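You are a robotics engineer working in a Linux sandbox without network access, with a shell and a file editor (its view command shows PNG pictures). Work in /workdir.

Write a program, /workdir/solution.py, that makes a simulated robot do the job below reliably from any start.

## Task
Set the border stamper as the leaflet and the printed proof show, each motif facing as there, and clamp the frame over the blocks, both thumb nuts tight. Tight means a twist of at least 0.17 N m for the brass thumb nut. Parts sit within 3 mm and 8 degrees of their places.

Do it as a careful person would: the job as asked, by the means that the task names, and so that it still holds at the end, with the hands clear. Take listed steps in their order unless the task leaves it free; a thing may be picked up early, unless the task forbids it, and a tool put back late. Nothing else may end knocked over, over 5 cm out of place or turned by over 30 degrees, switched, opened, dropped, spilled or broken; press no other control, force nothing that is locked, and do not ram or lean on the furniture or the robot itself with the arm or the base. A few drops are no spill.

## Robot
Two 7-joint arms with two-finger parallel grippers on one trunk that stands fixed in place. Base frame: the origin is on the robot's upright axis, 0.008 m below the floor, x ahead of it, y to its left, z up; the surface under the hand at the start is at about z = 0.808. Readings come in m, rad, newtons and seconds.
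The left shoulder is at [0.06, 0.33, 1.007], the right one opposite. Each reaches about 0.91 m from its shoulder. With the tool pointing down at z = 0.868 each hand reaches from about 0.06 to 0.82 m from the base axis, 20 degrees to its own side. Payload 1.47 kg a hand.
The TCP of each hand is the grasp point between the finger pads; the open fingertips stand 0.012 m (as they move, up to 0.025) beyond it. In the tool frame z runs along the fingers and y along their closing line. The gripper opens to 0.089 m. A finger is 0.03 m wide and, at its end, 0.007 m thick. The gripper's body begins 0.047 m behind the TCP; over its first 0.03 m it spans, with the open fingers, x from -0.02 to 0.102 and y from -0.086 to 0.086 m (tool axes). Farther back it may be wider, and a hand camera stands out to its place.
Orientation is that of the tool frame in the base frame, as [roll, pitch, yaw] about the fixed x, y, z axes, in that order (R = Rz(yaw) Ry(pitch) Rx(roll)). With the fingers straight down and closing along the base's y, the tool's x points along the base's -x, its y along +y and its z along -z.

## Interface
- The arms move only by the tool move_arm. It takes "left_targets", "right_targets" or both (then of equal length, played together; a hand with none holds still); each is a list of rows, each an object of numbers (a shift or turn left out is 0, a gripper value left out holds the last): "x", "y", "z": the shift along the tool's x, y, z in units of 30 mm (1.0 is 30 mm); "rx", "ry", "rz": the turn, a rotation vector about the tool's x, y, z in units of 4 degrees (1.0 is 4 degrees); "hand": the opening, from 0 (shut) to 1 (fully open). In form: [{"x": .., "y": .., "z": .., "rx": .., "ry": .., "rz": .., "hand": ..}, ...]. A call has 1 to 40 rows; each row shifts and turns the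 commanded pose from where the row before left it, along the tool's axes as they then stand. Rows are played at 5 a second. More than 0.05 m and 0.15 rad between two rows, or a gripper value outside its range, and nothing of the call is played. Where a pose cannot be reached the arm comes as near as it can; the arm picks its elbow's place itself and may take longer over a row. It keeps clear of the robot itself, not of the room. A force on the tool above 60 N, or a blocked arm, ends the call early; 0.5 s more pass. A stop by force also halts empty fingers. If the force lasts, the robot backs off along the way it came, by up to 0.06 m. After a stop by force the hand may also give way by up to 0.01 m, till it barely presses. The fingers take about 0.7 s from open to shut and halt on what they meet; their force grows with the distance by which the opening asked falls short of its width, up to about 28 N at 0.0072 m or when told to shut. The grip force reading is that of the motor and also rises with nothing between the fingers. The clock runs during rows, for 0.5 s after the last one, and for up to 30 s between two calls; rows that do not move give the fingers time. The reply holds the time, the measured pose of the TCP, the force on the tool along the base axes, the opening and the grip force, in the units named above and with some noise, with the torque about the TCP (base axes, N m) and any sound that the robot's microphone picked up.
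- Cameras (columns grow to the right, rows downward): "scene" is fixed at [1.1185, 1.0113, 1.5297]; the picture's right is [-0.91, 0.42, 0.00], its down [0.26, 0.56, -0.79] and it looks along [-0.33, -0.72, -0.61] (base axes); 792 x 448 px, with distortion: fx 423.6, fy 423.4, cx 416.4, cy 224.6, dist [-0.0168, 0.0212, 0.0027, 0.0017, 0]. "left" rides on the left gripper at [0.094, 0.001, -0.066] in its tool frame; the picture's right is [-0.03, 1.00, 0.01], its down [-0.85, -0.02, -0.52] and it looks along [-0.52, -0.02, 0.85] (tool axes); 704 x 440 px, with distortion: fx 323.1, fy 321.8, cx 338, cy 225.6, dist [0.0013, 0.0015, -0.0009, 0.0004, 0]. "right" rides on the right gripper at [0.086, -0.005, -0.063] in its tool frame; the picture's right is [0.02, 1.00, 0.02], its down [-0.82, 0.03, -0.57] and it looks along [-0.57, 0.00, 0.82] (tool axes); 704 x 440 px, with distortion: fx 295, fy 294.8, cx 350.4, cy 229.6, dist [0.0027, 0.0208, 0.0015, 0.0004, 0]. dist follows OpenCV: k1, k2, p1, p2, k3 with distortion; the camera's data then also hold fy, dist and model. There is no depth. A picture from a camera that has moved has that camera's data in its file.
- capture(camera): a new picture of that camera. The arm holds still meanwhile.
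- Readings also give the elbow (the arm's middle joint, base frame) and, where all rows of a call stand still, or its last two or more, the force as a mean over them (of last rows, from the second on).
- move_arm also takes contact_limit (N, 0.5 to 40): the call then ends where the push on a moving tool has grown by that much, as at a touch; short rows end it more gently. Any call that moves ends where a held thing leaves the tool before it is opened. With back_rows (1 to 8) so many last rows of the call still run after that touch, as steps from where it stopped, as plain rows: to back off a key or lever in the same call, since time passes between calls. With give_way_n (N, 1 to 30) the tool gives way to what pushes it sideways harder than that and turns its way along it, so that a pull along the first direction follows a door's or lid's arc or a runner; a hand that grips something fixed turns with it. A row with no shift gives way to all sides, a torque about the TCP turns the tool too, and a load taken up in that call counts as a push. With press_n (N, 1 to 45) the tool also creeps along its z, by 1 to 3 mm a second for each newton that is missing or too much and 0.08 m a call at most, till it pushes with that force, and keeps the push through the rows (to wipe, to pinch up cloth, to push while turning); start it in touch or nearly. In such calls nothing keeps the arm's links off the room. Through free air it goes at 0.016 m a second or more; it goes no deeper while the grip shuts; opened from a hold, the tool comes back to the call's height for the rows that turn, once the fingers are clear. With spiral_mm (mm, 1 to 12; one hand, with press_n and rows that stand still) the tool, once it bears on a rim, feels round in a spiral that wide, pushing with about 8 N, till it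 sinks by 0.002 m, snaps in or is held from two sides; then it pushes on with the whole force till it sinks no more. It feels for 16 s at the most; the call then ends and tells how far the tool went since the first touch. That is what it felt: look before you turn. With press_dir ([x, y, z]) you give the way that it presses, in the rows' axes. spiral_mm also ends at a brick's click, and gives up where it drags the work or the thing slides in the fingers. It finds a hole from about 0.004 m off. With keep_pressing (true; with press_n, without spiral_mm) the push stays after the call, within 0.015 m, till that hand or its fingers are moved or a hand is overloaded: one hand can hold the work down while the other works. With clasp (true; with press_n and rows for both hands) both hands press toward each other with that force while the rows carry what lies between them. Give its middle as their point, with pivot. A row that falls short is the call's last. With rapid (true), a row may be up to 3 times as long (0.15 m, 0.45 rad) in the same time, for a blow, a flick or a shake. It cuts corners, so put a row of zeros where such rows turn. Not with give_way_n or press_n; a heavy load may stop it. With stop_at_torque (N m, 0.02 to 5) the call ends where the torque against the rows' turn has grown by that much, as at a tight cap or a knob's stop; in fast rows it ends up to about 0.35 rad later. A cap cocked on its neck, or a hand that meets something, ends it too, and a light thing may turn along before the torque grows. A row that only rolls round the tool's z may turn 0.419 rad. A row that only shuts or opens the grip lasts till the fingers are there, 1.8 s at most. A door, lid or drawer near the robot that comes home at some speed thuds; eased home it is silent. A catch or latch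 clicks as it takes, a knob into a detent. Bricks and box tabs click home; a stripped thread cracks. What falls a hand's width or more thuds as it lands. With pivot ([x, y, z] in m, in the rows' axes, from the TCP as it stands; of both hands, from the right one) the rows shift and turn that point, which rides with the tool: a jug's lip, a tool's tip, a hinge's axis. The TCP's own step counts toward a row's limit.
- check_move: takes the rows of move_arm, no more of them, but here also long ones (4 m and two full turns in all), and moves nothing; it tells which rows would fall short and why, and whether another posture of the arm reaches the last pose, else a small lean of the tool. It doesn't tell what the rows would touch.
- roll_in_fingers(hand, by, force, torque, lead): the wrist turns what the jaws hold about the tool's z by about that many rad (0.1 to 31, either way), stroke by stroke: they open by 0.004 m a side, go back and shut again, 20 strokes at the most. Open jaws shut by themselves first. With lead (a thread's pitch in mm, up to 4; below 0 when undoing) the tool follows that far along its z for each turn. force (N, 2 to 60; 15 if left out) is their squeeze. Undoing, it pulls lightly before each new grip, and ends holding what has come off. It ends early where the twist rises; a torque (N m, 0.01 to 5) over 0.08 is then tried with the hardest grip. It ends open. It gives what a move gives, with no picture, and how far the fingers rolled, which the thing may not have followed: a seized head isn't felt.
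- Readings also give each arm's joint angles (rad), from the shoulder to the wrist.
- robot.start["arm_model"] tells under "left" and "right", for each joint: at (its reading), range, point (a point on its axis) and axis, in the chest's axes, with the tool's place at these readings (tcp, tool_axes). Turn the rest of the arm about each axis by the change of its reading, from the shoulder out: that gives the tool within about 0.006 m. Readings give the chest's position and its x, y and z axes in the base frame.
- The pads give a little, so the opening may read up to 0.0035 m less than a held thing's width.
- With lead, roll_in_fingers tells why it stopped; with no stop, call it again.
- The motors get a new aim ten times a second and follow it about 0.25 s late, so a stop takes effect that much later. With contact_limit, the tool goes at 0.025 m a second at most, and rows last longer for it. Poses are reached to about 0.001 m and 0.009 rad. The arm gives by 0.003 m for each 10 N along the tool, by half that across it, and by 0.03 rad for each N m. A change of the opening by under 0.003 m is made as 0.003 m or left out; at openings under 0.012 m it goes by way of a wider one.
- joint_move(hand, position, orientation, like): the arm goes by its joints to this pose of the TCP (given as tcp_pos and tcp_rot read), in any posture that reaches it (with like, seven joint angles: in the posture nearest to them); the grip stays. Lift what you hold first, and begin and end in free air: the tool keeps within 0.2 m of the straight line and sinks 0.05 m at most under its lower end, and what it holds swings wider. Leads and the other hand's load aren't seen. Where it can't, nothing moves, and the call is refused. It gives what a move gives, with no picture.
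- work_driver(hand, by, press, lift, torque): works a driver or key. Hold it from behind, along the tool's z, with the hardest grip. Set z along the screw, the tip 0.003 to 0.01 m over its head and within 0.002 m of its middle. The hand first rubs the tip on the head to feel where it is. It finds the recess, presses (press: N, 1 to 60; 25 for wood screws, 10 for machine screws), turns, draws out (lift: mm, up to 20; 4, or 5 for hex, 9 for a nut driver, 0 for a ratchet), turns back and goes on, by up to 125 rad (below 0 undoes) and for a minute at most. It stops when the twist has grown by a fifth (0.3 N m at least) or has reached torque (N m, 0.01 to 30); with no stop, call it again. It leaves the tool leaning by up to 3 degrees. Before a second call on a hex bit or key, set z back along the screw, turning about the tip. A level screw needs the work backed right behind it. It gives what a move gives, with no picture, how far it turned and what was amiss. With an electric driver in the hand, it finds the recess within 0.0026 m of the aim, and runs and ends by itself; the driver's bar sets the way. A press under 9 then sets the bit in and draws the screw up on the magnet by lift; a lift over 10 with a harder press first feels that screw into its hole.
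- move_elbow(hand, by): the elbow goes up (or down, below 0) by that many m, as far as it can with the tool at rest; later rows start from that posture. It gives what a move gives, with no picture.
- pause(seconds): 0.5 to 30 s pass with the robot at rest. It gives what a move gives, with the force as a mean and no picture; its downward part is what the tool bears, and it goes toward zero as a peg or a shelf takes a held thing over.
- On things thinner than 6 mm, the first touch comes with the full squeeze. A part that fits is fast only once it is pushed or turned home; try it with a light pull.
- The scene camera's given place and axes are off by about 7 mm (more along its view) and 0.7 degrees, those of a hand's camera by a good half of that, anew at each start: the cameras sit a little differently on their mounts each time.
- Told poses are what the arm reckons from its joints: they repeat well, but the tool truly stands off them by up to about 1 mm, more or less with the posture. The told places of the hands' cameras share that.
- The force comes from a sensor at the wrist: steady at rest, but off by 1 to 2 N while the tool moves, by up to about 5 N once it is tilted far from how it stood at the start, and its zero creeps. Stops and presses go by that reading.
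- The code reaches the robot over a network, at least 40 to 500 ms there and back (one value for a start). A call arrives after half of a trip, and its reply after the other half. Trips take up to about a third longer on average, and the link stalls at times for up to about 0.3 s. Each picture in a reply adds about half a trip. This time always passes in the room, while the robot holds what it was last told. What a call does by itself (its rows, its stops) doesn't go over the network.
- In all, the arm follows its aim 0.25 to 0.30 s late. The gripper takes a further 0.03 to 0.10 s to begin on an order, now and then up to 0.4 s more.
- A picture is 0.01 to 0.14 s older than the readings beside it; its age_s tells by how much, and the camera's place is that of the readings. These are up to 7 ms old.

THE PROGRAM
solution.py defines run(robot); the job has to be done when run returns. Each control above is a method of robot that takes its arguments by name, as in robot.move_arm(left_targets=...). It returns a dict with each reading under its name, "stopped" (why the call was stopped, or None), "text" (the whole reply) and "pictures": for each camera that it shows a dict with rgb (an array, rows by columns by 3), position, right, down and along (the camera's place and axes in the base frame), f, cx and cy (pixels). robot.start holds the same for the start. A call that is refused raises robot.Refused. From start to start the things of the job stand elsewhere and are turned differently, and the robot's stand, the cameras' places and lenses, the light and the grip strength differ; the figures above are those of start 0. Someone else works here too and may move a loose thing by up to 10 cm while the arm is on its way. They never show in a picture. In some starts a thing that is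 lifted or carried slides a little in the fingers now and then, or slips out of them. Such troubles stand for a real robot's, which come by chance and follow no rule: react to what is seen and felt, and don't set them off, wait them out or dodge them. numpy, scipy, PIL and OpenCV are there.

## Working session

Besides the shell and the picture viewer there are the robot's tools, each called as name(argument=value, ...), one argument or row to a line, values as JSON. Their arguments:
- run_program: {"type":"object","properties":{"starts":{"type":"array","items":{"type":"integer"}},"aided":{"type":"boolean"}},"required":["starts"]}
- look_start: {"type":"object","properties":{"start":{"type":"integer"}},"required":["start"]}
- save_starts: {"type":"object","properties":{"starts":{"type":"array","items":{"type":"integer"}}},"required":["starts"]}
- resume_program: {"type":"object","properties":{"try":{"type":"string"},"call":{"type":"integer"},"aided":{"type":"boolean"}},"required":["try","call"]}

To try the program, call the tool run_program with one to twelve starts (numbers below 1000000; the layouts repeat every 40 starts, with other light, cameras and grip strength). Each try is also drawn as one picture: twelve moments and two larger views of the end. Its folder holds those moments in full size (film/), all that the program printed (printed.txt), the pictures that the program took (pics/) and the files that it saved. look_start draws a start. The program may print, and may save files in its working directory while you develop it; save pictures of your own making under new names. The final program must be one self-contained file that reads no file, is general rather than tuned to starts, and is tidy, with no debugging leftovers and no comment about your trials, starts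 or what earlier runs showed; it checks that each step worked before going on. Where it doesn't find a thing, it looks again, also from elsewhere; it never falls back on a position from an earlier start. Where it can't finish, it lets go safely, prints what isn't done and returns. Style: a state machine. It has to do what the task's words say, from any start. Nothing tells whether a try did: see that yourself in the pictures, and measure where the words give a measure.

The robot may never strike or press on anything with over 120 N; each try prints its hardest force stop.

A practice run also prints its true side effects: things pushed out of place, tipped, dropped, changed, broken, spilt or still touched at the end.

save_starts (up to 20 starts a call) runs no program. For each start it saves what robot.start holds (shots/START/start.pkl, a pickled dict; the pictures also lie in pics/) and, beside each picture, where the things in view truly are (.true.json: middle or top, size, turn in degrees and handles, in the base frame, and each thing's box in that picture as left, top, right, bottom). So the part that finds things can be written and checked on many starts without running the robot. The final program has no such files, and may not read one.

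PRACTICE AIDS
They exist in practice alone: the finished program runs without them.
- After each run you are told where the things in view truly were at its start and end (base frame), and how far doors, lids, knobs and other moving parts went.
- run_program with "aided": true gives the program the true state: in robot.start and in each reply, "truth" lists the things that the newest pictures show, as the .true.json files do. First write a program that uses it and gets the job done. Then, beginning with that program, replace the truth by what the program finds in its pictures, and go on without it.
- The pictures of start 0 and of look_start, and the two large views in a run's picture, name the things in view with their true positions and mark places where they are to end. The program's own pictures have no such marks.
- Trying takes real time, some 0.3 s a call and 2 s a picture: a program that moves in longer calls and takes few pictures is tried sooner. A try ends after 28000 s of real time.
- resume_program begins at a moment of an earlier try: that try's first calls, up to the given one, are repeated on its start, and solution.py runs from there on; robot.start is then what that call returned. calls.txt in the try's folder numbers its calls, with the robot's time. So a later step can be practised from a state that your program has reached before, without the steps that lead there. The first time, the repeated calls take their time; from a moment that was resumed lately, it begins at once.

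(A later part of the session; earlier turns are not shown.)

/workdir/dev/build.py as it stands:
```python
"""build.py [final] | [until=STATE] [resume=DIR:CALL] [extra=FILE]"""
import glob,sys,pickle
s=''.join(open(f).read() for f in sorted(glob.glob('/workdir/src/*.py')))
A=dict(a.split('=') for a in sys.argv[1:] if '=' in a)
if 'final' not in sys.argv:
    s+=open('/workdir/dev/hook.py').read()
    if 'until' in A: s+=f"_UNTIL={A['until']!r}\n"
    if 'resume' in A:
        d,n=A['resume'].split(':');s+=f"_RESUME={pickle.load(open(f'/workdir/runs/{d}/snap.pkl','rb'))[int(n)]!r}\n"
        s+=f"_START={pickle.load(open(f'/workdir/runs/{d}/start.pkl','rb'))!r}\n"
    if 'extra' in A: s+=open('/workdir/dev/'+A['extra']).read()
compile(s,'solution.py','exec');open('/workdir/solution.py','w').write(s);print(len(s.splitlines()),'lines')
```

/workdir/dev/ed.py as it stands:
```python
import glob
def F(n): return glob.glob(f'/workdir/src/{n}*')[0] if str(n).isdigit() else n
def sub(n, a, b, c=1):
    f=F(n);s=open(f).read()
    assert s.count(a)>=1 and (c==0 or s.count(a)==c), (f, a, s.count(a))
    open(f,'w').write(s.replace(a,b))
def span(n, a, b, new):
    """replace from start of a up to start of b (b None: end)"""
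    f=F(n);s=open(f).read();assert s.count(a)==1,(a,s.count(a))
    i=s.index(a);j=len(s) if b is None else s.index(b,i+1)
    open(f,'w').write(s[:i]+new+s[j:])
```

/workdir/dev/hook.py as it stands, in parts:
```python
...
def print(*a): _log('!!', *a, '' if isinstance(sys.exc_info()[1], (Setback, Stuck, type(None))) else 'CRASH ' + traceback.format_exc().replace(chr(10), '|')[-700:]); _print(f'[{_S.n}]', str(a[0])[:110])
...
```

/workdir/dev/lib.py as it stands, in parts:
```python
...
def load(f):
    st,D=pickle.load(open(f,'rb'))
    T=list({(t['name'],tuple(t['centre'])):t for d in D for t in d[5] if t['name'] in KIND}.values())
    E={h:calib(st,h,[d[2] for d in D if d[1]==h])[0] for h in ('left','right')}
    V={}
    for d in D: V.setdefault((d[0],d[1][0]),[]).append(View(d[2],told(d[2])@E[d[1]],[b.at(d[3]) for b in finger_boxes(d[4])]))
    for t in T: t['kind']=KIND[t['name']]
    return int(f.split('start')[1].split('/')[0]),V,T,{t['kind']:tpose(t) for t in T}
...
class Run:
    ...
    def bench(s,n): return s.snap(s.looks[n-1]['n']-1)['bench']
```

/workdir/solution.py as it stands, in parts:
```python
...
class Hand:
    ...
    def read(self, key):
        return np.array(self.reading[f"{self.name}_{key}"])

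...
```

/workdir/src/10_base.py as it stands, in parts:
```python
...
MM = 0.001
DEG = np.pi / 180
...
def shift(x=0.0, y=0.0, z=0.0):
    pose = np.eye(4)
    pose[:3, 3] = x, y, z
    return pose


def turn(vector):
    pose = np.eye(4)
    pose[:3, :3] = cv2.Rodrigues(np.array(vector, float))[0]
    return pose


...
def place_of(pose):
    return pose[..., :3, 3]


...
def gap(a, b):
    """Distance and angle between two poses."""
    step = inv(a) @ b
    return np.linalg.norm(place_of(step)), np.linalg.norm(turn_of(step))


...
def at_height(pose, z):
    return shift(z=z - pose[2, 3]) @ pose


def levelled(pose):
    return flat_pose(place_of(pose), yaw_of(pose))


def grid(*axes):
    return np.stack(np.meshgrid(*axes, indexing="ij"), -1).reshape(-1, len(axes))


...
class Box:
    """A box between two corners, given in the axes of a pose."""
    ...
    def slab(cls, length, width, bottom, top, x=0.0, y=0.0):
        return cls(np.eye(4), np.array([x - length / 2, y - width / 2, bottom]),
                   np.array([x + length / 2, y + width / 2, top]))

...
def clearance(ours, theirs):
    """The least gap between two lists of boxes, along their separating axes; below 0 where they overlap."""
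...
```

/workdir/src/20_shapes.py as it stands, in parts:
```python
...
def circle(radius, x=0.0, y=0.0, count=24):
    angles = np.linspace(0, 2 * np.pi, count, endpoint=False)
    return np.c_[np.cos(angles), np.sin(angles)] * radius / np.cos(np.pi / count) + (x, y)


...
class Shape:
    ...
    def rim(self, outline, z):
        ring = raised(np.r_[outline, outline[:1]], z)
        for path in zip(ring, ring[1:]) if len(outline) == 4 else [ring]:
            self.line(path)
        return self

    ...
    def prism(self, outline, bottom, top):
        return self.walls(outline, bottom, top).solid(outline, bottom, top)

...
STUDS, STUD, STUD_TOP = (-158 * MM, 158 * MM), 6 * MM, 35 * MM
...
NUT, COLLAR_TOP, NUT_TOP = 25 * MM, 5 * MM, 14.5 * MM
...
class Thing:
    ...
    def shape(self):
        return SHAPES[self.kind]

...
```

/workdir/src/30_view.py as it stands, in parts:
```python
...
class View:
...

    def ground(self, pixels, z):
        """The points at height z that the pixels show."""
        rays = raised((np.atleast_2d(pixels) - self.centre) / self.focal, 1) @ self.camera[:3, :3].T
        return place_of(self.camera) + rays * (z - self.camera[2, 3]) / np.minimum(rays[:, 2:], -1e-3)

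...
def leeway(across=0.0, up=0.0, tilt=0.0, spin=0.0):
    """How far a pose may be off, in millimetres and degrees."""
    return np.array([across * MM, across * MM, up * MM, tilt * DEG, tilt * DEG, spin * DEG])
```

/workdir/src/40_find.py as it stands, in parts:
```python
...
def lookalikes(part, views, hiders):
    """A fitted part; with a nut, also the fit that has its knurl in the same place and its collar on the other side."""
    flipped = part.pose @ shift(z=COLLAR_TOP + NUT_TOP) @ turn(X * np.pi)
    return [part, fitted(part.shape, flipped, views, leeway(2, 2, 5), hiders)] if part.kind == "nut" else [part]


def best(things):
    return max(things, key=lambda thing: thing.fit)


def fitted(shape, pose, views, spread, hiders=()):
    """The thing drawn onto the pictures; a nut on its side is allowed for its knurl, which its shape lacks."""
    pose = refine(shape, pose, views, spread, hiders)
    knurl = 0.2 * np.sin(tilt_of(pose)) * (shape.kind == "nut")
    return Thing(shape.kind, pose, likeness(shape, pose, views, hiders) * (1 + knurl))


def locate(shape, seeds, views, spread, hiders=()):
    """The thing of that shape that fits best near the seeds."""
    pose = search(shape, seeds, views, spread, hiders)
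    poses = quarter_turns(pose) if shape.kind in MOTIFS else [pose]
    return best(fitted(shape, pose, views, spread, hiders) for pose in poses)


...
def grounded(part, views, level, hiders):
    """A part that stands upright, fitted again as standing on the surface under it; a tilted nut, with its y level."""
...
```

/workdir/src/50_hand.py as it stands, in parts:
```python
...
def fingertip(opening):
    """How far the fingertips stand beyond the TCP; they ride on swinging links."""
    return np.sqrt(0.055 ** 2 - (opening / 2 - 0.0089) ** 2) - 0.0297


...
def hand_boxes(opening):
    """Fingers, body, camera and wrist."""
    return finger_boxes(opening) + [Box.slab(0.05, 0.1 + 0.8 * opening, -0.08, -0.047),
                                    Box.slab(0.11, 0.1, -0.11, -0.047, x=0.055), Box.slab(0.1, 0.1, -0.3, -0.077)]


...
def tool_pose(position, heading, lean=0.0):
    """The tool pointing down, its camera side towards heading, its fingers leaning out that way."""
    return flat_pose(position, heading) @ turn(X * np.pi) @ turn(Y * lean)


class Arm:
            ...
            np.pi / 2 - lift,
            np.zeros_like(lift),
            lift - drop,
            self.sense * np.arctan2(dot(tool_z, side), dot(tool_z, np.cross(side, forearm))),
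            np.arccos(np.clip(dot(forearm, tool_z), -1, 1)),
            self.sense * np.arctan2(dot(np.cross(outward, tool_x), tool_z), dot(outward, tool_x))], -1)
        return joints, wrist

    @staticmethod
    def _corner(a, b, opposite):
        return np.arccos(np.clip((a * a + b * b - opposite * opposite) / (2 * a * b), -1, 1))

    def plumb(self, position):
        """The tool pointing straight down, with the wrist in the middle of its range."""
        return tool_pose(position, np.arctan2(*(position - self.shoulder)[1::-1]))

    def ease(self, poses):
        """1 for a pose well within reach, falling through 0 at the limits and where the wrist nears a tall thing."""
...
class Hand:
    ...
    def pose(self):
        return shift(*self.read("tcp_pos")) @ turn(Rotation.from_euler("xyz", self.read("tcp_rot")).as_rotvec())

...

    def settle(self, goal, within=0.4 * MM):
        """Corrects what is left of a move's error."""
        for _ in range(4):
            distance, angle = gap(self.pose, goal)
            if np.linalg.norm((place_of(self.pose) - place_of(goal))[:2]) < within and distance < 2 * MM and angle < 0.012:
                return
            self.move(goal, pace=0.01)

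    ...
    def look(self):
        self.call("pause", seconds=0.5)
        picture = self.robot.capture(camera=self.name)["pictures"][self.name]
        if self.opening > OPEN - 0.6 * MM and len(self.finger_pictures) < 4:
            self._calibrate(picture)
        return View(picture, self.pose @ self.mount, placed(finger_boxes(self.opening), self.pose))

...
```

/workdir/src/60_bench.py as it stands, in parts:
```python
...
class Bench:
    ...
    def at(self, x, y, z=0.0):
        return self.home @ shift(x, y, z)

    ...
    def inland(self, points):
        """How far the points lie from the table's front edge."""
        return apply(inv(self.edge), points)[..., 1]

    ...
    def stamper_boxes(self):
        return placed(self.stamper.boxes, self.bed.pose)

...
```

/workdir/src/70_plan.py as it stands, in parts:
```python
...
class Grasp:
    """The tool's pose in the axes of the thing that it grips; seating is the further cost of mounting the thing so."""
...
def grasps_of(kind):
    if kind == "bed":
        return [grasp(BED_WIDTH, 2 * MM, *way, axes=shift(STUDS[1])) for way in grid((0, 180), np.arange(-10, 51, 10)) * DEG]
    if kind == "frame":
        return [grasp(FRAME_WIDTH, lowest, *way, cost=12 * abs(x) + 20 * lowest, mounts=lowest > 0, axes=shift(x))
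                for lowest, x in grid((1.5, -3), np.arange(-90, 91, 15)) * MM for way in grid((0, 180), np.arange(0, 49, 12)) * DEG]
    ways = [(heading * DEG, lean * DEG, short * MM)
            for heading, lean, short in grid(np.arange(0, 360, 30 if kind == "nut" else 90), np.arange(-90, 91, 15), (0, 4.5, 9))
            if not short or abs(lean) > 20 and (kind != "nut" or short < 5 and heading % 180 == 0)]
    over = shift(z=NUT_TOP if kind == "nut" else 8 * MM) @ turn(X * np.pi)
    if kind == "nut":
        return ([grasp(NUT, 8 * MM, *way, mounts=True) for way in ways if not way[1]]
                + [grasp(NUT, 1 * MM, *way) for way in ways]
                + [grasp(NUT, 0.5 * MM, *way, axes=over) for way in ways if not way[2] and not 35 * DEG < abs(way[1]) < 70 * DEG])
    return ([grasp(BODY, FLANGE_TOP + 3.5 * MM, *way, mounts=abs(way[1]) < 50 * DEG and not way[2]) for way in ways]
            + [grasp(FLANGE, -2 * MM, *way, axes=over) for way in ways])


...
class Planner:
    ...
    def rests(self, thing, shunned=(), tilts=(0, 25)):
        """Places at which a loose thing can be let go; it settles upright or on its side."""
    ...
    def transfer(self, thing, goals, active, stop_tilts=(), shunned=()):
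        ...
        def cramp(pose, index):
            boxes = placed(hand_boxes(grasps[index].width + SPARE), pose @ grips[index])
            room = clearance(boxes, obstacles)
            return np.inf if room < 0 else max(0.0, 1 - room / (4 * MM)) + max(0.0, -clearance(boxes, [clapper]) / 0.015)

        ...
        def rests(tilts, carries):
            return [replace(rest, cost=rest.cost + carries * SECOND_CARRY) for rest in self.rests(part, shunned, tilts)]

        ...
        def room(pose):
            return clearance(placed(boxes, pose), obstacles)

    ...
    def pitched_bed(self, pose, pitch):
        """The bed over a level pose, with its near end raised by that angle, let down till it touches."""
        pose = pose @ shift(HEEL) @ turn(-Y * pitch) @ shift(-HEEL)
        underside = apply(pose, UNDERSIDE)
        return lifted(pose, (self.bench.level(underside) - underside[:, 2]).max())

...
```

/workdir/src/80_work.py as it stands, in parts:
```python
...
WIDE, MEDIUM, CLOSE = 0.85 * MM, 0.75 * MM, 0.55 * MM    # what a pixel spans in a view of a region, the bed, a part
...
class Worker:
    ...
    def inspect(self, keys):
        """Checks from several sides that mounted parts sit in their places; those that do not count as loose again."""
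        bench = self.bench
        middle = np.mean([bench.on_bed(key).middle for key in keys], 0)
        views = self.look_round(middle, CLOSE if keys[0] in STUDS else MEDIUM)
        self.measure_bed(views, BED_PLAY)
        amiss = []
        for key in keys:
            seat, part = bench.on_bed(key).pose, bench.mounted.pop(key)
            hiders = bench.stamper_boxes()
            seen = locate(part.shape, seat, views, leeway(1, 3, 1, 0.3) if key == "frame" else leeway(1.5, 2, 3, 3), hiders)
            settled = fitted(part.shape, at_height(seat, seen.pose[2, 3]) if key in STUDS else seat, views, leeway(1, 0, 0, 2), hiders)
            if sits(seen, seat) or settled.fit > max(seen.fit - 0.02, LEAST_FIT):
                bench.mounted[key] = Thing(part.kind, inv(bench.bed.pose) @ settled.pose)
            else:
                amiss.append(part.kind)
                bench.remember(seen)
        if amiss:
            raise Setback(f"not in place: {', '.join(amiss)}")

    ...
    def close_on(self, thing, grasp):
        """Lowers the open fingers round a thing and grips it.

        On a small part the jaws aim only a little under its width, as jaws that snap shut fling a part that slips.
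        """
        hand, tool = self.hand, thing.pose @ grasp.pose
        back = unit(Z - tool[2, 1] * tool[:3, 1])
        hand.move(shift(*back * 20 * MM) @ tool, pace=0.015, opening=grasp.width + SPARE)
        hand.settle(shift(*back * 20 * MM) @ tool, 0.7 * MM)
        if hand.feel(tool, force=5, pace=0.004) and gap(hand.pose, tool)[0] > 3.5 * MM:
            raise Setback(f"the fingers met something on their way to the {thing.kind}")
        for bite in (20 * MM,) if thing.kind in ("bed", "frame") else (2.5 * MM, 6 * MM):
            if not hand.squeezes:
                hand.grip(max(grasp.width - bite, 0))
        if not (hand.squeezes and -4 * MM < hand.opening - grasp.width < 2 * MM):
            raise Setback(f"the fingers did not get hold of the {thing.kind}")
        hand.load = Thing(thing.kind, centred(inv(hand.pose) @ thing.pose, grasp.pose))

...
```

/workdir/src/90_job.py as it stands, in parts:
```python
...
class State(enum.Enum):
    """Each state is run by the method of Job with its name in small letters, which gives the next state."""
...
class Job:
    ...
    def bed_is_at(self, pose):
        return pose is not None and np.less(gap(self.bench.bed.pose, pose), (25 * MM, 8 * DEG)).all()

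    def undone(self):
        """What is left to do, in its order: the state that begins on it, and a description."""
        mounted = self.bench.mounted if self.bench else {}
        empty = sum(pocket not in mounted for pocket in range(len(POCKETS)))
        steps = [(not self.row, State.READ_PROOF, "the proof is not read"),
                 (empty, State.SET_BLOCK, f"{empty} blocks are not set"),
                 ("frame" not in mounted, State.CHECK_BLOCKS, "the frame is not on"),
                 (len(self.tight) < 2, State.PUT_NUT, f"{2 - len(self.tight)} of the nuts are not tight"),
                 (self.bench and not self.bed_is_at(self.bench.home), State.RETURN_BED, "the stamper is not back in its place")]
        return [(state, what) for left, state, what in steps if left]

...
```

```bash
cd /workdir; cat src/40_find.py; python dev/build.py final; python -m pyflakes solution.py 2>&1 | head; awk 'length>120' solution.py | wc -l; cat > dev/unused.py <<'E'
import ast,collections,re
src=open('/workdir/solution.py').read();t=ast.parse(src)
use=collections.Counter()
for n in ast.walk(t):
    if isinstance(n,ast.Name) and isinstance(n.ctx,ast.Load): use[n.id]+=1
    if isinstance(n,ast.Attribute) and isinstance(n.ctx,ast.Load): use[n.attr]+=1
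D=set()
for n in ast.walk(t):
    if isinstance(n,(ast.FunctionDef,ast.ClassDef)): D.add(n.name)
    if isinstance(n,ast.Name) and isinstance(n.ctx,ast.Store): D.add(n.id)
    if isinstance(n,ast.Attribute) and isinstance(n.ctx,ast.Store): D.add(n.attr)
    if isinstance(n,(ast.Import,ast.ImportFrom)): D|={a.asname or a.name for a in n.names}
print('unused',[d for d in D if not use[d] and not use[d.upper()]])
for f in ast.walk(t):
    if isinstance(f,ast.FunctionDef):
        L={n.id for n in ast.walk(f) if isinstance(n,ast.Name) and isinstance(n.ctx,ast.Load)}
        S={n.id for n in ast.walk(f) if isinstance(n,ast.Name) and isinstance(n.ctx,ast.Store)}|{a.arg for a in f.args.args}
        if S-L-{'_','self'}: print(f.name,S-L-{'_','self'})
E
python dev/unused.py
```

```text
# ---------------------------------------------------------------- finding the things

class Plan:
    """A level rectangle round a pose, cut into cells, on which the pictures are laid out as seen from above."""

    def __init__(self, pose, length, width, cell):
        self.pose, self.cell = pose, cell
        self.xs, self.ys = (np.arange(-size / 2, size / 2, cell) for size in (length, width))
        self.points = apply(pose, np.stack(np.meshgrid(self.xs, self.ys, [0.0]), -1)[:, :, 0])

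    def of(self, view):
        pixels = view.project(self.points)
        return view.sample(view.image, pixels), cv2.erode(view.sample(view.free, pixels), np.ones((5, 5)))

    def mean(self, views, measure=lambda image: image):
        """A measure of the laid-out pictures, averaged over those that show each cell."""
        total, count = 0.0, 1e-6
        for view in views:
            image, seen = self.of(view)
            total, count = total + np.atleast_3d(measure(image)) * seen[..., None], count + seen[..., None]
        return np.float32(total / count).squeeze()

    def cells(self, points):
        return (apply(inv(self.pose), points)[..., :2] - (self.xs[0], self.ys[0])) / self.cell


def hue_of(image):
    """Hue in degrees, from -60 on, saturation and brightness."""
    hue, saturation, value = np.moveaxis(cv2.cvtColor(np.float32(image).reshape(-1, 1, 3), cv2.COLOR_RGB2HSV)
                                         .reshape(image.shape), -1, 0)
    return (hue + 60) % 360 - 60, saturation, value


def correlate(field, stencil):
    return sum(cv2.filter2D(field[..., k], -1, stencil[..., k], borderType=cv2.BORDER_CONSTANT) for k in (0, 1))


def ring(radius, width):
    """The edge field of a blurred circle, measured in cells."""
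    reach = int(radius + 2.3 * width)
    offsets = np.stack(np.meshgrid(*[np.arange(-reach, reach + 1.0)] * 2), -1)
    weights = np.exp(-((np.linalg.norm(offsets, axis=-1) - radius) / width) ** 2)
    return doubled(unit(offsets)) * weights[..., None] / weights.sum()


def roundness(image):
    """How much each cell of a millimetre plan is ringed by edges, as the middle of a part is."""
    return correlate(edge_field(image), ring(13, 4))


def oddness(image):
    """How far each cell's colour differs from what lies round it in every direction, on a millimetre plan."""
    tint = blur(channels(image)[..., 1:] / np.sqrt(image.max(-1, keepdims=True) + 0.05), 2.5)
    least = np.full(image.shape[:2], 0.2 ** 2, np.float32)
    for way in circle(1, count=16):
        changes = [tint - np.roll(tint, np.int32(way * reach), (0, 1)) for reach in (22, 31, 40)]
        least = np.minimum(least, np.max([change[..., 0] ** 2 + change[..., 1] ** 2 for change in changes], 0))
    return blur(np.sqrt(least), 5)


def peaks(values, apart, least):
    """Rows and columns of the local maxima, the highest first."""
    found = np.argwhere((values == ndimage.maximum_filter(values, apart)) & (values > least))
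    return [tuple(cell) for cell in found[np.argsort(-values[tuple(found.T)])]]


def kinds_by_colour(colours):
    """The kinds of part that have these colours; the wood round them is itself reddish or yellowish."""
    hue, saturation, _ = hue_of(colours.reshape(-1, 3))
    for kind in ("leaf", "flower"):
        if np.mean((saturation > 0.15) & (hue > HUES[kind][0]) & (hue < HUES[kind][1])) > 0.25:
            return [kind]
    hue = np.median(hue[saturation >= np.median(saturation)])
    return ["heart"] * int(hue < 28) + ["diamond", "nut"] * int(hue > 20)


def quarter_turns(pose):
    return [pose @ turn(Z * k * np.pi / 2) for k in range(4)]


def lookalikes(part, views, hiders):
    """A fitted part; with a nut, also the fit that has its knurl in the same place and its collar on the other side."""
    flipped = part.pose @ shift(z=COLLAR_TOP + NUT_TOP) @ turn(X * np.pi)
    return [part, fitted(part.shape, flipped, views, leeway(2, 2, 5), hiders)] if part.kind == "nut" else [part]


def best(things):
    return max(things, key=lambda thing: thing.fit)


def fitted(shape, pose, views, spread, hiders=()):
    """The thing drawn onto the pictures; a nut on its side is allowed for its knurl, which its shape lacks."""
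    pose = refine(shape, pose, views, spread, hiders)
    knurl = 0.2 * np.sin(tilt_of(pose)) * (shape.kind == "nut")
    return Thing(shape.kind, pose, likeness(shape, pose, views, hiders) * (1 + knurl))


def locate(shape, seeds, views, spread, hiders=()):
    """The thing of that shape that fits best near the seeds."""
    pose = search(shape, seeds, views, spread, hiders)
    poses = quarter_turns(pose) if shape.kind in MOTIFS else [pose]
    return best(fitted(shape, pose, views, spread, hiders) for pose in poses)


def standing_parts(spot, kinds, views, level, hiders):
    """The best fit of each kind standing at a spot, on a surface at that level or a board's height off it."""
    seeds = [flat_pose((*spot[:2], level + z), yaw) for z, yaw in grid((-BOARD_TOP, 0, BOARD_TOP), np.arange(24) * 15 * DEG)]
    for kind in kinds:
        part = locate(SHAPES[kind], seeds, views, leeway(4, 2, 2, 6), hiders)
        yield fitted(part.shape, part.pose, views, leeway(3, 3, 10, 10), hiders)


def lying_parts(spot, kinds, views, hiders):
    """The best fits of each kind leaning, lying and upside down at a spot."""
    for kind, tilts in itertools.product(kinds, ((15, 30), (42, 56), (80, 100), (135, 180))):
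        seeds = [shift(*spot) @ turn(Z * way) @ turn(Y * tilt) @ turn(Z * spin) @ shift(*-SHAPES[kind].middle)
                 for tilt, way, spin in grid(tilts, np.arange(0, 360, 20), (0, 120, 240)) * DEG]
        yield locate(SHAPES[kind], seeds, views, leeway(3, 3, 10, 10), hiders)


def credible(part, views, level, hiders):
    """Whether a part fits the views, is in sight, and lies neither in the air nor inside something."""
    buried = np.any([box.distance(part.points) < -2 * MM for box in hiders], 0)
    height = part.points[:, 2].min() - level(part.points).min()
    return (part.fit > LEAST_FIT and -6 * MM < height < 50 * MM and buried.mean() < 0.1
            and any(view.shows(part.middle[None], hiders)[0] for view in views))


def views_of(spot, views):
    """Up to three views that show all of a part at the spot; none unless they see it from different sides."""
    chosen = []
    for view in sorted(views, key=lambda view: np.linalg.norm(view.project(spot) - view.centre)):
        apart = all(unit(place_of(view.camera) - spot) @ unit(place_of(other.camera) - spot) < 0.97 for other in chosen)
        if apart and view.shows(spot + raised(circle(14 * MM, count=6), 0)).all():
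            chosen.append(view)
    return chosen[:3] if len(chosen) > 1 else []


def find_parts(views, centre, size, level, hiders):
    """The blocks and nuts in a square of the table round a pose; level tells the height of the surface at a spot."""
    plan = Plan(centre @ shift(z=18 * MM), size + 0.08, size + 0.08, MM)
    odd = plan.mean(views, oddness)
    parts = []
    for cell in peaks(blur(plan.mean(views, roundness).clip(0, None), 2) + odd, 21, 0.1):
        spot = plan.points[cell]
        showing = odd[cell] > 0.045 and abs(apply(inv(centre), spot)).max() < size / 2 and views_of(spot, views)
        if not showing or any(np.linalg.norm(spot - part.middle) < 22 * MM for part in parts):
            continue
        patch = spot + raised(grid(*[np.arange(-9, 10) * MM] * 2), 0)
        kinds = kinds_by_colour(np.array([view.sample(view.image, view.project(patch)) for view in showing]))
        sound = functools.partial(credible, views=showing, level=level, hiders=hiders)
        found = list(filter(sound, standing_parts(spot, kinds, showing, level(spot), hiders)))
        upright = any(part.fit > GOOD_FIT and tilt_of(part.pose) < UPRIGHT for part in found)
        at_a_step = np.ptp(level(spot + raised(circle(22 * MM), 0))) > 0
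        if odd[cell] > 0.06 and (at_a_step or not upright):
            found += filter(sound, lying_parts(spot, kinds, showing, hiders))
        if found and all(np.linalg.norm(best(found).middle - other.middle) > 18 * MM for other in parts):
            parts.append(grounded(best(filter(sound, lookalikes(best(found), showing, hiders))), showing, level, hiders))
    return parts


def grounded(part, views, level, hiders):
    """A part that stands upright, fitted again as standing on the surface under it; a tilted nut, with its y level."""
    floor = level(part.middle)
    if tilt_of(part.pose) > UPRIGHT or abs(part.pose[2, 3] - floor) > 4.5 * MM:
        spin = np.arctan2(part.pose[2, 1], part.pose[2, 0]) * (part.kind == "nut")
        return Thing(part.kind, part.pose @ turn(Z * spin), part.fit)
    sight = np.mean([unit(place_of(view.camera) - part.middle) for view in views], 0)
    pose = shift(*sight * (floor - part.pose[2, 3]) / sight[2]) @ levelled(part.pose)
    return Thing(part.kind, refine(part.shape, pose, views, leeway(3, 0, 0, 5), hiders), part.fit)


def find_cup(views, centre):
    """The foot of the glass cup near a pose on the table, told by its rim; None if there is none."""
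    plan = Plan(centre @ shift(z=CUP_TOP), 0.36, 0.44, 1.5 * MM)
    rims = correlate(plan.mean(views, edge_field), ring(34.5 * MM / plan.cell, 1.6))
    return next((plan.points[cell] - CUP_TOP * Z for cell in peaks(rims, 41, 0.3)), None)


def find_long(shape, views, centre, length, width, spread):
    """The bed or the frame, with its top in a rectangle round a pose and turned from it by up to a right angle."""
    plan = Plan(centre, length, width, 2 * MM)
    on_top = (abs((shape.points - shape.middle) @ Z) < 0.1 * MM) & shape.shown(Z - shape.points)
    field = blur(plan.mean(views[:1], edge_field), 1.0)
    yaws, responses = np.arange(-90, 90, 2) * DEG, []
    for yaw in yaws:
        stencil = np.zeros((185, 185, 2), np.float32)
        columns, rows, _ = np.rint(apply(turn(Z * yaw), shape.points[on_top]) / plan.cell + 92).astype(int).T
        np.add.at(stencil, (rows, columns), -doubled(apply(turn(Z * yaw), shape.ways[on_top])))
        responses.append(correlate(field, stencil))
    turns = yaws[np.argmax(responses, 0)] + yaw_of(centre)
    return best([locate(shape, flat_pose(plan.points[cell] - shape.middle, turns[cell]), views, spread)
                 for cell in peaks(np.max(responses, 0), 9, 0)[:4]] or [Thing(shape.kind, centre, 0)])


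def find_board(views, guess, least, most):
    """A light board near a pose on the table, between two sizes: its box, and how clear its outline is."""
    plan = Plan(guess @ shift(z=BOARD_TOP), most[0] + 0.25, most[1] + 0.25, MM)
    light = plan.mean(views, lambda image: np.log(image[..., 2] + 0.1))
    along = np.linspace(-0.47, 0.47, 16)
    rim = np.concatenate([(0.5 + 1j * along) * 1j ** side for side in range(4)])
    outward = np.repeat(1j ** np.arange(4), len(along))
    chance, trials = np.random.default_rng(0), np.r_[0, 0, 0, np.add(least, most) / 2][None]
    for level in range(10):
        steps = chance.normal(size=(2000, 5)) * (0.04, 0.04, 0.12, 0.02, 0.02) * 0.62 ** level
        trials = np.resize(trials, steps.shape) + steps
        trials[:, 3:] = trials[:, 3:].clip(least, most)
        x, y, yaw, length, width = trials.T[..., None]
        reach = max(10 * MM * 0.75 ** level, 2 * MM)
        inner, outer = (x + 1j * y + np.exp(1j * yaw) * (rim.real * length + 1j * rim.imag * width + outward * off)
                        for off in (-reach, reach))
        inner, outer = (View.sample(light, np.dstack([spot.real - plan.xs[0], spot.imag - plan.ys[0]]) / MM)
                        for spot in (inner, outer))
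        contrast = (np.tanh((inner - outer) / 0.4) * (inner * outer != 0)).mean(1)
        trials = trials[np.argsort(-contrast)[:30 // (level + 1)]]
    x, y, yaw, length, width = trials[0]
    return Box.slab(length, width, 0, BOARD_TOP).at(guess @ flat_pose((x, y, 0), yaw)), contrast.max()


def find_edge(views, home, boards):
    """The table's front edge, which is the clearest long line before the boards: a pose on it, with y pointing inland."""
    plan = Plan(home @ shift(0.25, -0.2), 0.85, 0.36, 2 * MM)
    lengthwise = -plan.mean(views, edge_field)[..., 0]
    lines = np.array([home @ turn(Z * yaw) @ shift(y=y)
                      for yaw, y in grid(np.arange(-12, 12, 0.2) * DEG, np.arange(-0.27, -0.15, 0.001))])
    lines = lines[np.all([apply(inv(lines), board.corners())[..., 1].min(1) > 5 * MM for board in boards], 0)]
    points = apply(lines, np.arange(-0.1, 0.6, 0.005)[:, None] * X)
    return lines[View.sample(lengthwise, plan.cells(points)).sum(1).argmax()]


def read_proof(views, proof):
    """The printed row, from its left end: each motif's kind, and by how many quarter turns it is turned."""
    plan = Plan(proof.pose @ shift(z=BOARD_TOP), PROOF_LENGTH, PROOF_WIDTH + 20 * MM, 0.5 * MM)
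    image = plan.mean(views)
    image = (image / np.percentile(image, 80, axis=(0, 1))).clip(0, 1)
    ink, found = np.float32(np.ptp(image, axis=-1)), []
    for (kind, outline), quarters, size in itertools.product(MOTIFS.items(), range(4), (1.2, 1.3, 1.4)):
        corners = apply(turn(Z * quarters * np.pi / 2), raised(outline, 0))[:, :2] * size / plan.cell + 30
        stencil = cv2.fillPoly(np.zeros((61, 61), np.float32), [np.int32(corners * 16)], 1, shift=4)
        match = cv2.matchTemplate(ink, blur(stencil, 1.5), cv2.TM_CCOEFF_NORMED)
        for row, column in peaks(match, 31, 0.82):
            hue, saturation, _ = hue_of(image[row:row + 61, column:column + 61][stencil > 0].mean(0))
            if saturation > 0.1 and HUES[kind][0] < hue < HUES[kind][1]:
                found.append((match[row, column], plan.xs[column + 30], kind, quarters))
    row = []
    for _, x, kind, quarters in sorted(found, reverse=True):
        if all(abs(x - other[0]) > 18 * MM for other in row):
            row.append((x, kind, quarters))
    return [(kind, quarters) for _, kind, quarters in sorted(row)]


2206 lines
python3.13: No module named pyflakes
28
unused ['_', 'ground', '__init__']
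```

```bash
cd /workdir; cat > dev/t.py <<'E'
from ed import *
span(30,'    def ground(self','    @staticmethod\n    def sample','')
E
cd dev; python t.py; cd ..; awk 'length>120 {print FILENAME":"FNR": "$0}' src/* | sed -E 's#src/([0-9]+)[a-z_.]+#\1#'
```

```text
20:112:     shape = Shape("nut", 2 * MM, 9 * MM).prism(circle(7 * MM), 0, COLLAR_TOP).prism(circle(NUT / 2), COLLAR_TOP, NUT_TOP)
20:182:         seen = np.concatenate([thing.shape.shown(own @ thing.pose[:3, :3]) for thing, own in zip(self.things, shares)], -1)
40:107:     seeds = [flat_pose((*spot[:2], level + z), yaw) for z, yaw in grid((-BOARD_TOP, 0, BOARD_TOP), np.arange(24) * 15 * DEG)]
40:158:             parts.append(grounded(best(filter(sound, lookalikes(best(found), showing, hiders))), showing, level, hiders))
40:221:     """The table's front edge, which is the clearest long line before the boards: a pose on it, with y pointing inland."""
50:214:             if np.linalg.norm((place_of(self.pose) - place_of(goal))[:2]) < within and distance < 2 * MM and angle < 0.012:
50:260:         return hand_boxes(self.opening) + (hand_boxes(opening) if opening else []) + (self.load.boxes if self.load else [])
60:46:         """A pose of the bed, swung about its heel till a finger has room between it and the proof board or the frame."""
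60:103:             boxes += [Box.slab(10 * MM, 48 * MM, 0, REST_TOP, x, 25 * MM).at(self.proof.pose) for x in (-88 * MM, 88 * MM)]
60:135:             if flat[index] and room[index] > 25 * MM and all(np.linalg.norm(spots[index] - spots[k]) > 0.05 for k in chosen):
70:27:     pose = turn(Z * heading) @ tool_pose((-short * np.sign(lean), 0, height), 0, lean) @ shift(z=9 * MM - fingertip(width))
70:34:         return [grasp(BED_WIDTH, 2 * MM, *way, axes=shift(STUDS[1])) for way in grid((0, 180), np.arange(-10, 51, 10)) * DEG]
70:37:                 for lowest, x in grid((1.5, -3), np.arange(-90, 91, 15)) * MM for way in grid((0, 180), np.arange(0, 49, 12)) * DEG]
70:39:             for heading, lean, short in grid(np.arange(0, 360, 30 if kind == "nut" else 90), np.arange(-90, 91, 15), (0, 4.5, 9))
70:45:                 + [grasp(NUT, 0.5 * MM, *way, axes=over) for way in ways if not way[2] and not 35 * DEG < abs(way[1]) < 70 * DEG])
70:105:                 rests += [Place(flat_pose(spot, yaw_of(self.bench.home)) @ pose, cost + 2 * tilt) for spot, cost in spots]
70:109:         """The best way to take a thing to one of the goals, or else to a stop with such a tilt from which there is one."""
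70:117:             return np.inf if room < 0 else max(0.0, 1 - room / (4 * MM)) + max(0.0, -clearance(boxes, [clapper]) / 0.015)
70:177:         options = [(awkwardness(hand, rest.pose @ inv(hand.load.pose)) + rest.cost, rest.pose) for rest in self.rests(thing)]
70:246:         return min((self.pitched_bed(levelled(pose), pitch) for pitch in np.arange(0, 3, 0.05) * DEG), key=lambda one: one[2, 3])
70:286:         swept = [Box.slab(BED_LENGTH + 0.03, BED_WIDTH + 0.03, -6 * MM, 0.1), Box.slab(0.08, 0.11, -6 * MM, 0.1, STUDS[1])]
80:110:             seen = locate(part.shape, seat, views, leeway(1, 3, 1, 0.3) if key == "frame" else leeway(1.5, 2, 3, 3), hiders)
80:111:             settled = fitted(part.shape, at_height(seat, seen.pose[2, 3]) if key in STUDS else seat, views, leeway(1, 0, 0, 2), hiders)
80:136:         """Picks a thing up and mounts it or puts it down, as the plan says, which is asked again after the last look."""
80:184:         distances = {part: np.linalg.norm(part.middle - thing.middle) for part in self.bench.loose if part.kind == thing.kind}
80:374:         """Grips the nut on a stud from above, with the wrist wound back, so high that the fingers will clear the blocks."""
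90:82:                  (self.bench and not self.bed_is_at(self.bench.home), State.RETURN_BED, "the stamper is not back in its place")]
90:157:         looks = [(part.middle, CLOSE) for part in sorted(bench.loose, key=lambda part: part.fit) if part.kind in surplus]
```

```bash
cd /workdir; cat > dev/t.py <<'E'
from ed import *
sub(20,'''.prism(circle(7 * MM), 0, COLLAR_TOP).prism(circle(NUT / 2), COLLAR_TOP, NUT_TOP)
    return shape.rim(''','''.prism(circle(7 * MM), 0, COLLAR_TOP)
    return shape.prism(circle(NUT / 2), COLLAR_TOP, NUT_TOP).rim(''')
sub(20,'''@ thing.pose[:3, :3]) for thing, own in''','''@ thing.pose[:3, :3])
                               for thing, own in''')
sub(40,'''level + z), yaw) for z, yaw''','''level + z), yaw)
             for z, yaw''')
sub(40,'''            parts.append(grounded(best(filter(sound, lookalikes(best(found), showing, hiders))), showing, level, hiders))''','''            part = best(filter(sound, lookalikes(best(found), showing, hiders)))
            parts.append(grounded(part, showing, level, hiders))''')
sub(40,'''The table's front edge, which is the clearest long line before the boards: a pose on it, with y pointing inland.''','''A pose on the table's front edge, the clearest long line before the boards, with y pointing inland.''')
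sub(50,'''            distance, angle = gap(self.pose, goal)
            if np.linalg.norm((place_of(self.pose) - place_of(goal))[:2]) < within and distance < 2 * MM and angle < 0.012:''','''            distance, angle = gap(self.pose, goal)
            sideways = gap(at_height(self.pose, goal[2, 3]), goal)[0]
            if sideways < 0.7 * MM and distance < 2 * MM and angle < 0.012:''')
sub(50,'def settle(self, goal, within=0.4 * MM):','def settle(self, goal):')
sub(80,'hand.settle(shift(*back * 20 * MM) @ tool, 0.7 * MM)','hand.settle(shift(*back * 20 * MM) @ tool)')
sub(50,'''        return hand_boxes(self.opening) + (hand_boxes(opening) if opening else []) + (self.load.boxes if self.load else [])''','''        later = hand_boxes(opening) if opening else []
        return hand_boxes(self.opening) + later + (self.load.boxes if self.load else [])''')
sub(60,'till a finger has room between it and the proof board or the frame.','till the proof board and the frame leave room for a finger.')
sub(60,'''.at(self.proof.pose) for x in (-88''','''.at(self.proof.pose)
                      for x in (-88''')
sub(60,'''            if flat[index] and room[index] > 25 * MM and all(np.linalg.norm(spots[index] - spots[k]) > 0.05 for k in chosen):''','''            apart = (np.linalg.norm(spots[chosen] - spots[index], axis=1) > 0.05).all()
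            if flat[index] and room[index] > 25 * MM and apart:''')
sub(70,'''    pose = turn(Z * heading) @ tool_pose((-short * np.sign(lean), 0, height), 0, lean) @ shift(z=9 * MM - fingertip(width))
    return Grasp(axes @ pose, width, cost + 0.3 * abs(lean) + 40 * short, 3 * min(lean, 0) ** 2 if mounts else np.inf)''','''    pads = axes @ turn(Z * heading) @ tool_pose((-short * np.sign(lean), 0, height), 0, lean)
    seating = 3 * min(lean, 0) ** 2 if mounts else np.inf
    return Grasp(pads @ shift(z=9 * MM - fingertip(width)), width, cost + 0.3 * abs(lean) + 40 * short, seating)''')
sub(70,'''axes=shift(STUDS[1])) for way in''','''axes=shift(STUDS[1]))
                for way in''')
sub(70,''' * MM for way in grid((0, 180), np.arange(0, 49''',''' * MM
                for way in grid((0, 180), np.arange(0, 49''')
sub(70,'''    ways = [(heading * DEG, lean * DEG, short * MM)
            for heading, lean, short in grid(np.arange(0, 360, 30 if kind == "nut" else 90), np''','''    headings = np.arange(0, 360, 30 if kind == "nut" else 90)
    ways = [(heading * DEG, lean * DEG, short * MM)
            for heading, lean, short in grid(headings, np''')
sub(70,'''*way, axes=over) for way in ways if not way[2]''','''*way, axes=over)
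                   for way in ways if not way[2]''')
sub(70,'''cost + 2 * tilt) for spot''','''cost + 2 * tilt)
                          for spot''')
sub(70,'The best way to take a thing to one of the goals, or else to a stop with such a tilt from which there is one.','The best way to take a thing to a goal, or else to a stop, with one of the tilts, from which there is one.')
sub(70,'''            room = clearance(boxes, obstacles)
            return np.inf if room < 0 else max(0.0, 1 - room / (4 * MM)) + max(0.0, -clearance(boxes, [clapper]) / 0.015)''','''            room, risk = clearance(boxes, obstacles), -clearance(boxes, [clapper]) / (15 * MM)
            return np.inf if room < 0 else max(1 - room / (4 * MM), 0) + max(risk, 0)''')
sub(70,'''rest.cost, rest.pose) for rest in self.rests(thing)]''','''rest.cost, rest.pose)
                   for rest in self.rests(thing)]''')
sub(70,'''        return min((self.pitched_bed(levelled(pose), pitch) for pitch in np.arange(0, 3, 0.05) * DEG), key=lambda one: one[2, 3])''','''        poses = [self.pitched_bed(levelled(pose), pitch) for pitch in np.arange(0, 3, 0.05) * DEG]
        return min(poses, key=lambda one: one[2, 3])''')
sub(70,'''-6 * MM, 0.1), Box.slab(0.08''','''-6 * MM, 0.1),
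                 Box.slab(0.08''')
sub(80,'''            hiders = bench.stamper_boxes()
            seen = locate(part.shape, seat, views, leeway(1, 3, 1, 0.3) if key == "frame" else leeway(1.5, 2, 3, 3), hiders)
            settled = fitted(part.shape, at_height(seat, seen.pose[2, 3]) if key in STUDS else seat, views, leeway(1, 0, 0, 2), hiders)''','''            hiders, spread = bench.stamper_boxes(), leeway(1, 3, 1, 0.3) if key == "frame" else leeway(1.5, 2, 3, 3)
            seen = locate(part.shape, seat, views, spread, hiders)
            square = at_height(seat, seen.pose[2, 3]) if key in STUDS else seat
            settled = fitted(part.shape, square, views, leeway(1, 0, 0, 2), hiders)''')
sub(80,'Picks a thing up and mounts it or puts it down, as the plan says, which is asked again after the last look.','Picks a thing up and mounts it or puts it down; the plan is asked before and after the last look.')
sub(80,'''thing.middle) for part in self.bench.loose if part.kind''','''thing.middle)
                     for part in self.bench.loose if part.kind''')
sub(80,'Grips the nut on a stud from above, with the wrist wound back, so high that the fingers will clear the blocks.','Grips the nut on a stud with the wrist wound back, and so high that the fingers will clear the blocks.')
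sub(90,'''        steps = [(not self.row''','''        away = self.bench and not self.bed_is_at(self.bench.home)
        steps = [(not self.row''')
sub(90,'(self.bench and not self.bed_is_at(self.bench.home), State.RETURN_BED','(away, State.RETURN_BED')
sub(90,'''        looks = [(part.middle, CLOSE) for part in sorted(bench.loose, key=lambda part: part.fit) if part.kind in surplus]
''','''        doubtful = sorted((part for part in bench.loose if part.kind in surplus), key=lambda part: part.fit)
        looks = [(part.middle, CLOSE) for part in doubtful]
''')
E
cd dev; python t.py; cd ..; grep -n "settle(" src/*; awk 'length>120 {print FILENAME":"FNR": "$0}' src/*; python dev/build.py final; python dev/unused.py; python dev/build.py; cp -r src src_bak6
```

```text
src/50_hand.py:210:    def settle(self, goal):
src/80_work.py:220:        hand.settle(shift(*back * 20 * MM) @ tool)
2221 lines
unused ['_', '__init__']
2331 lines
```

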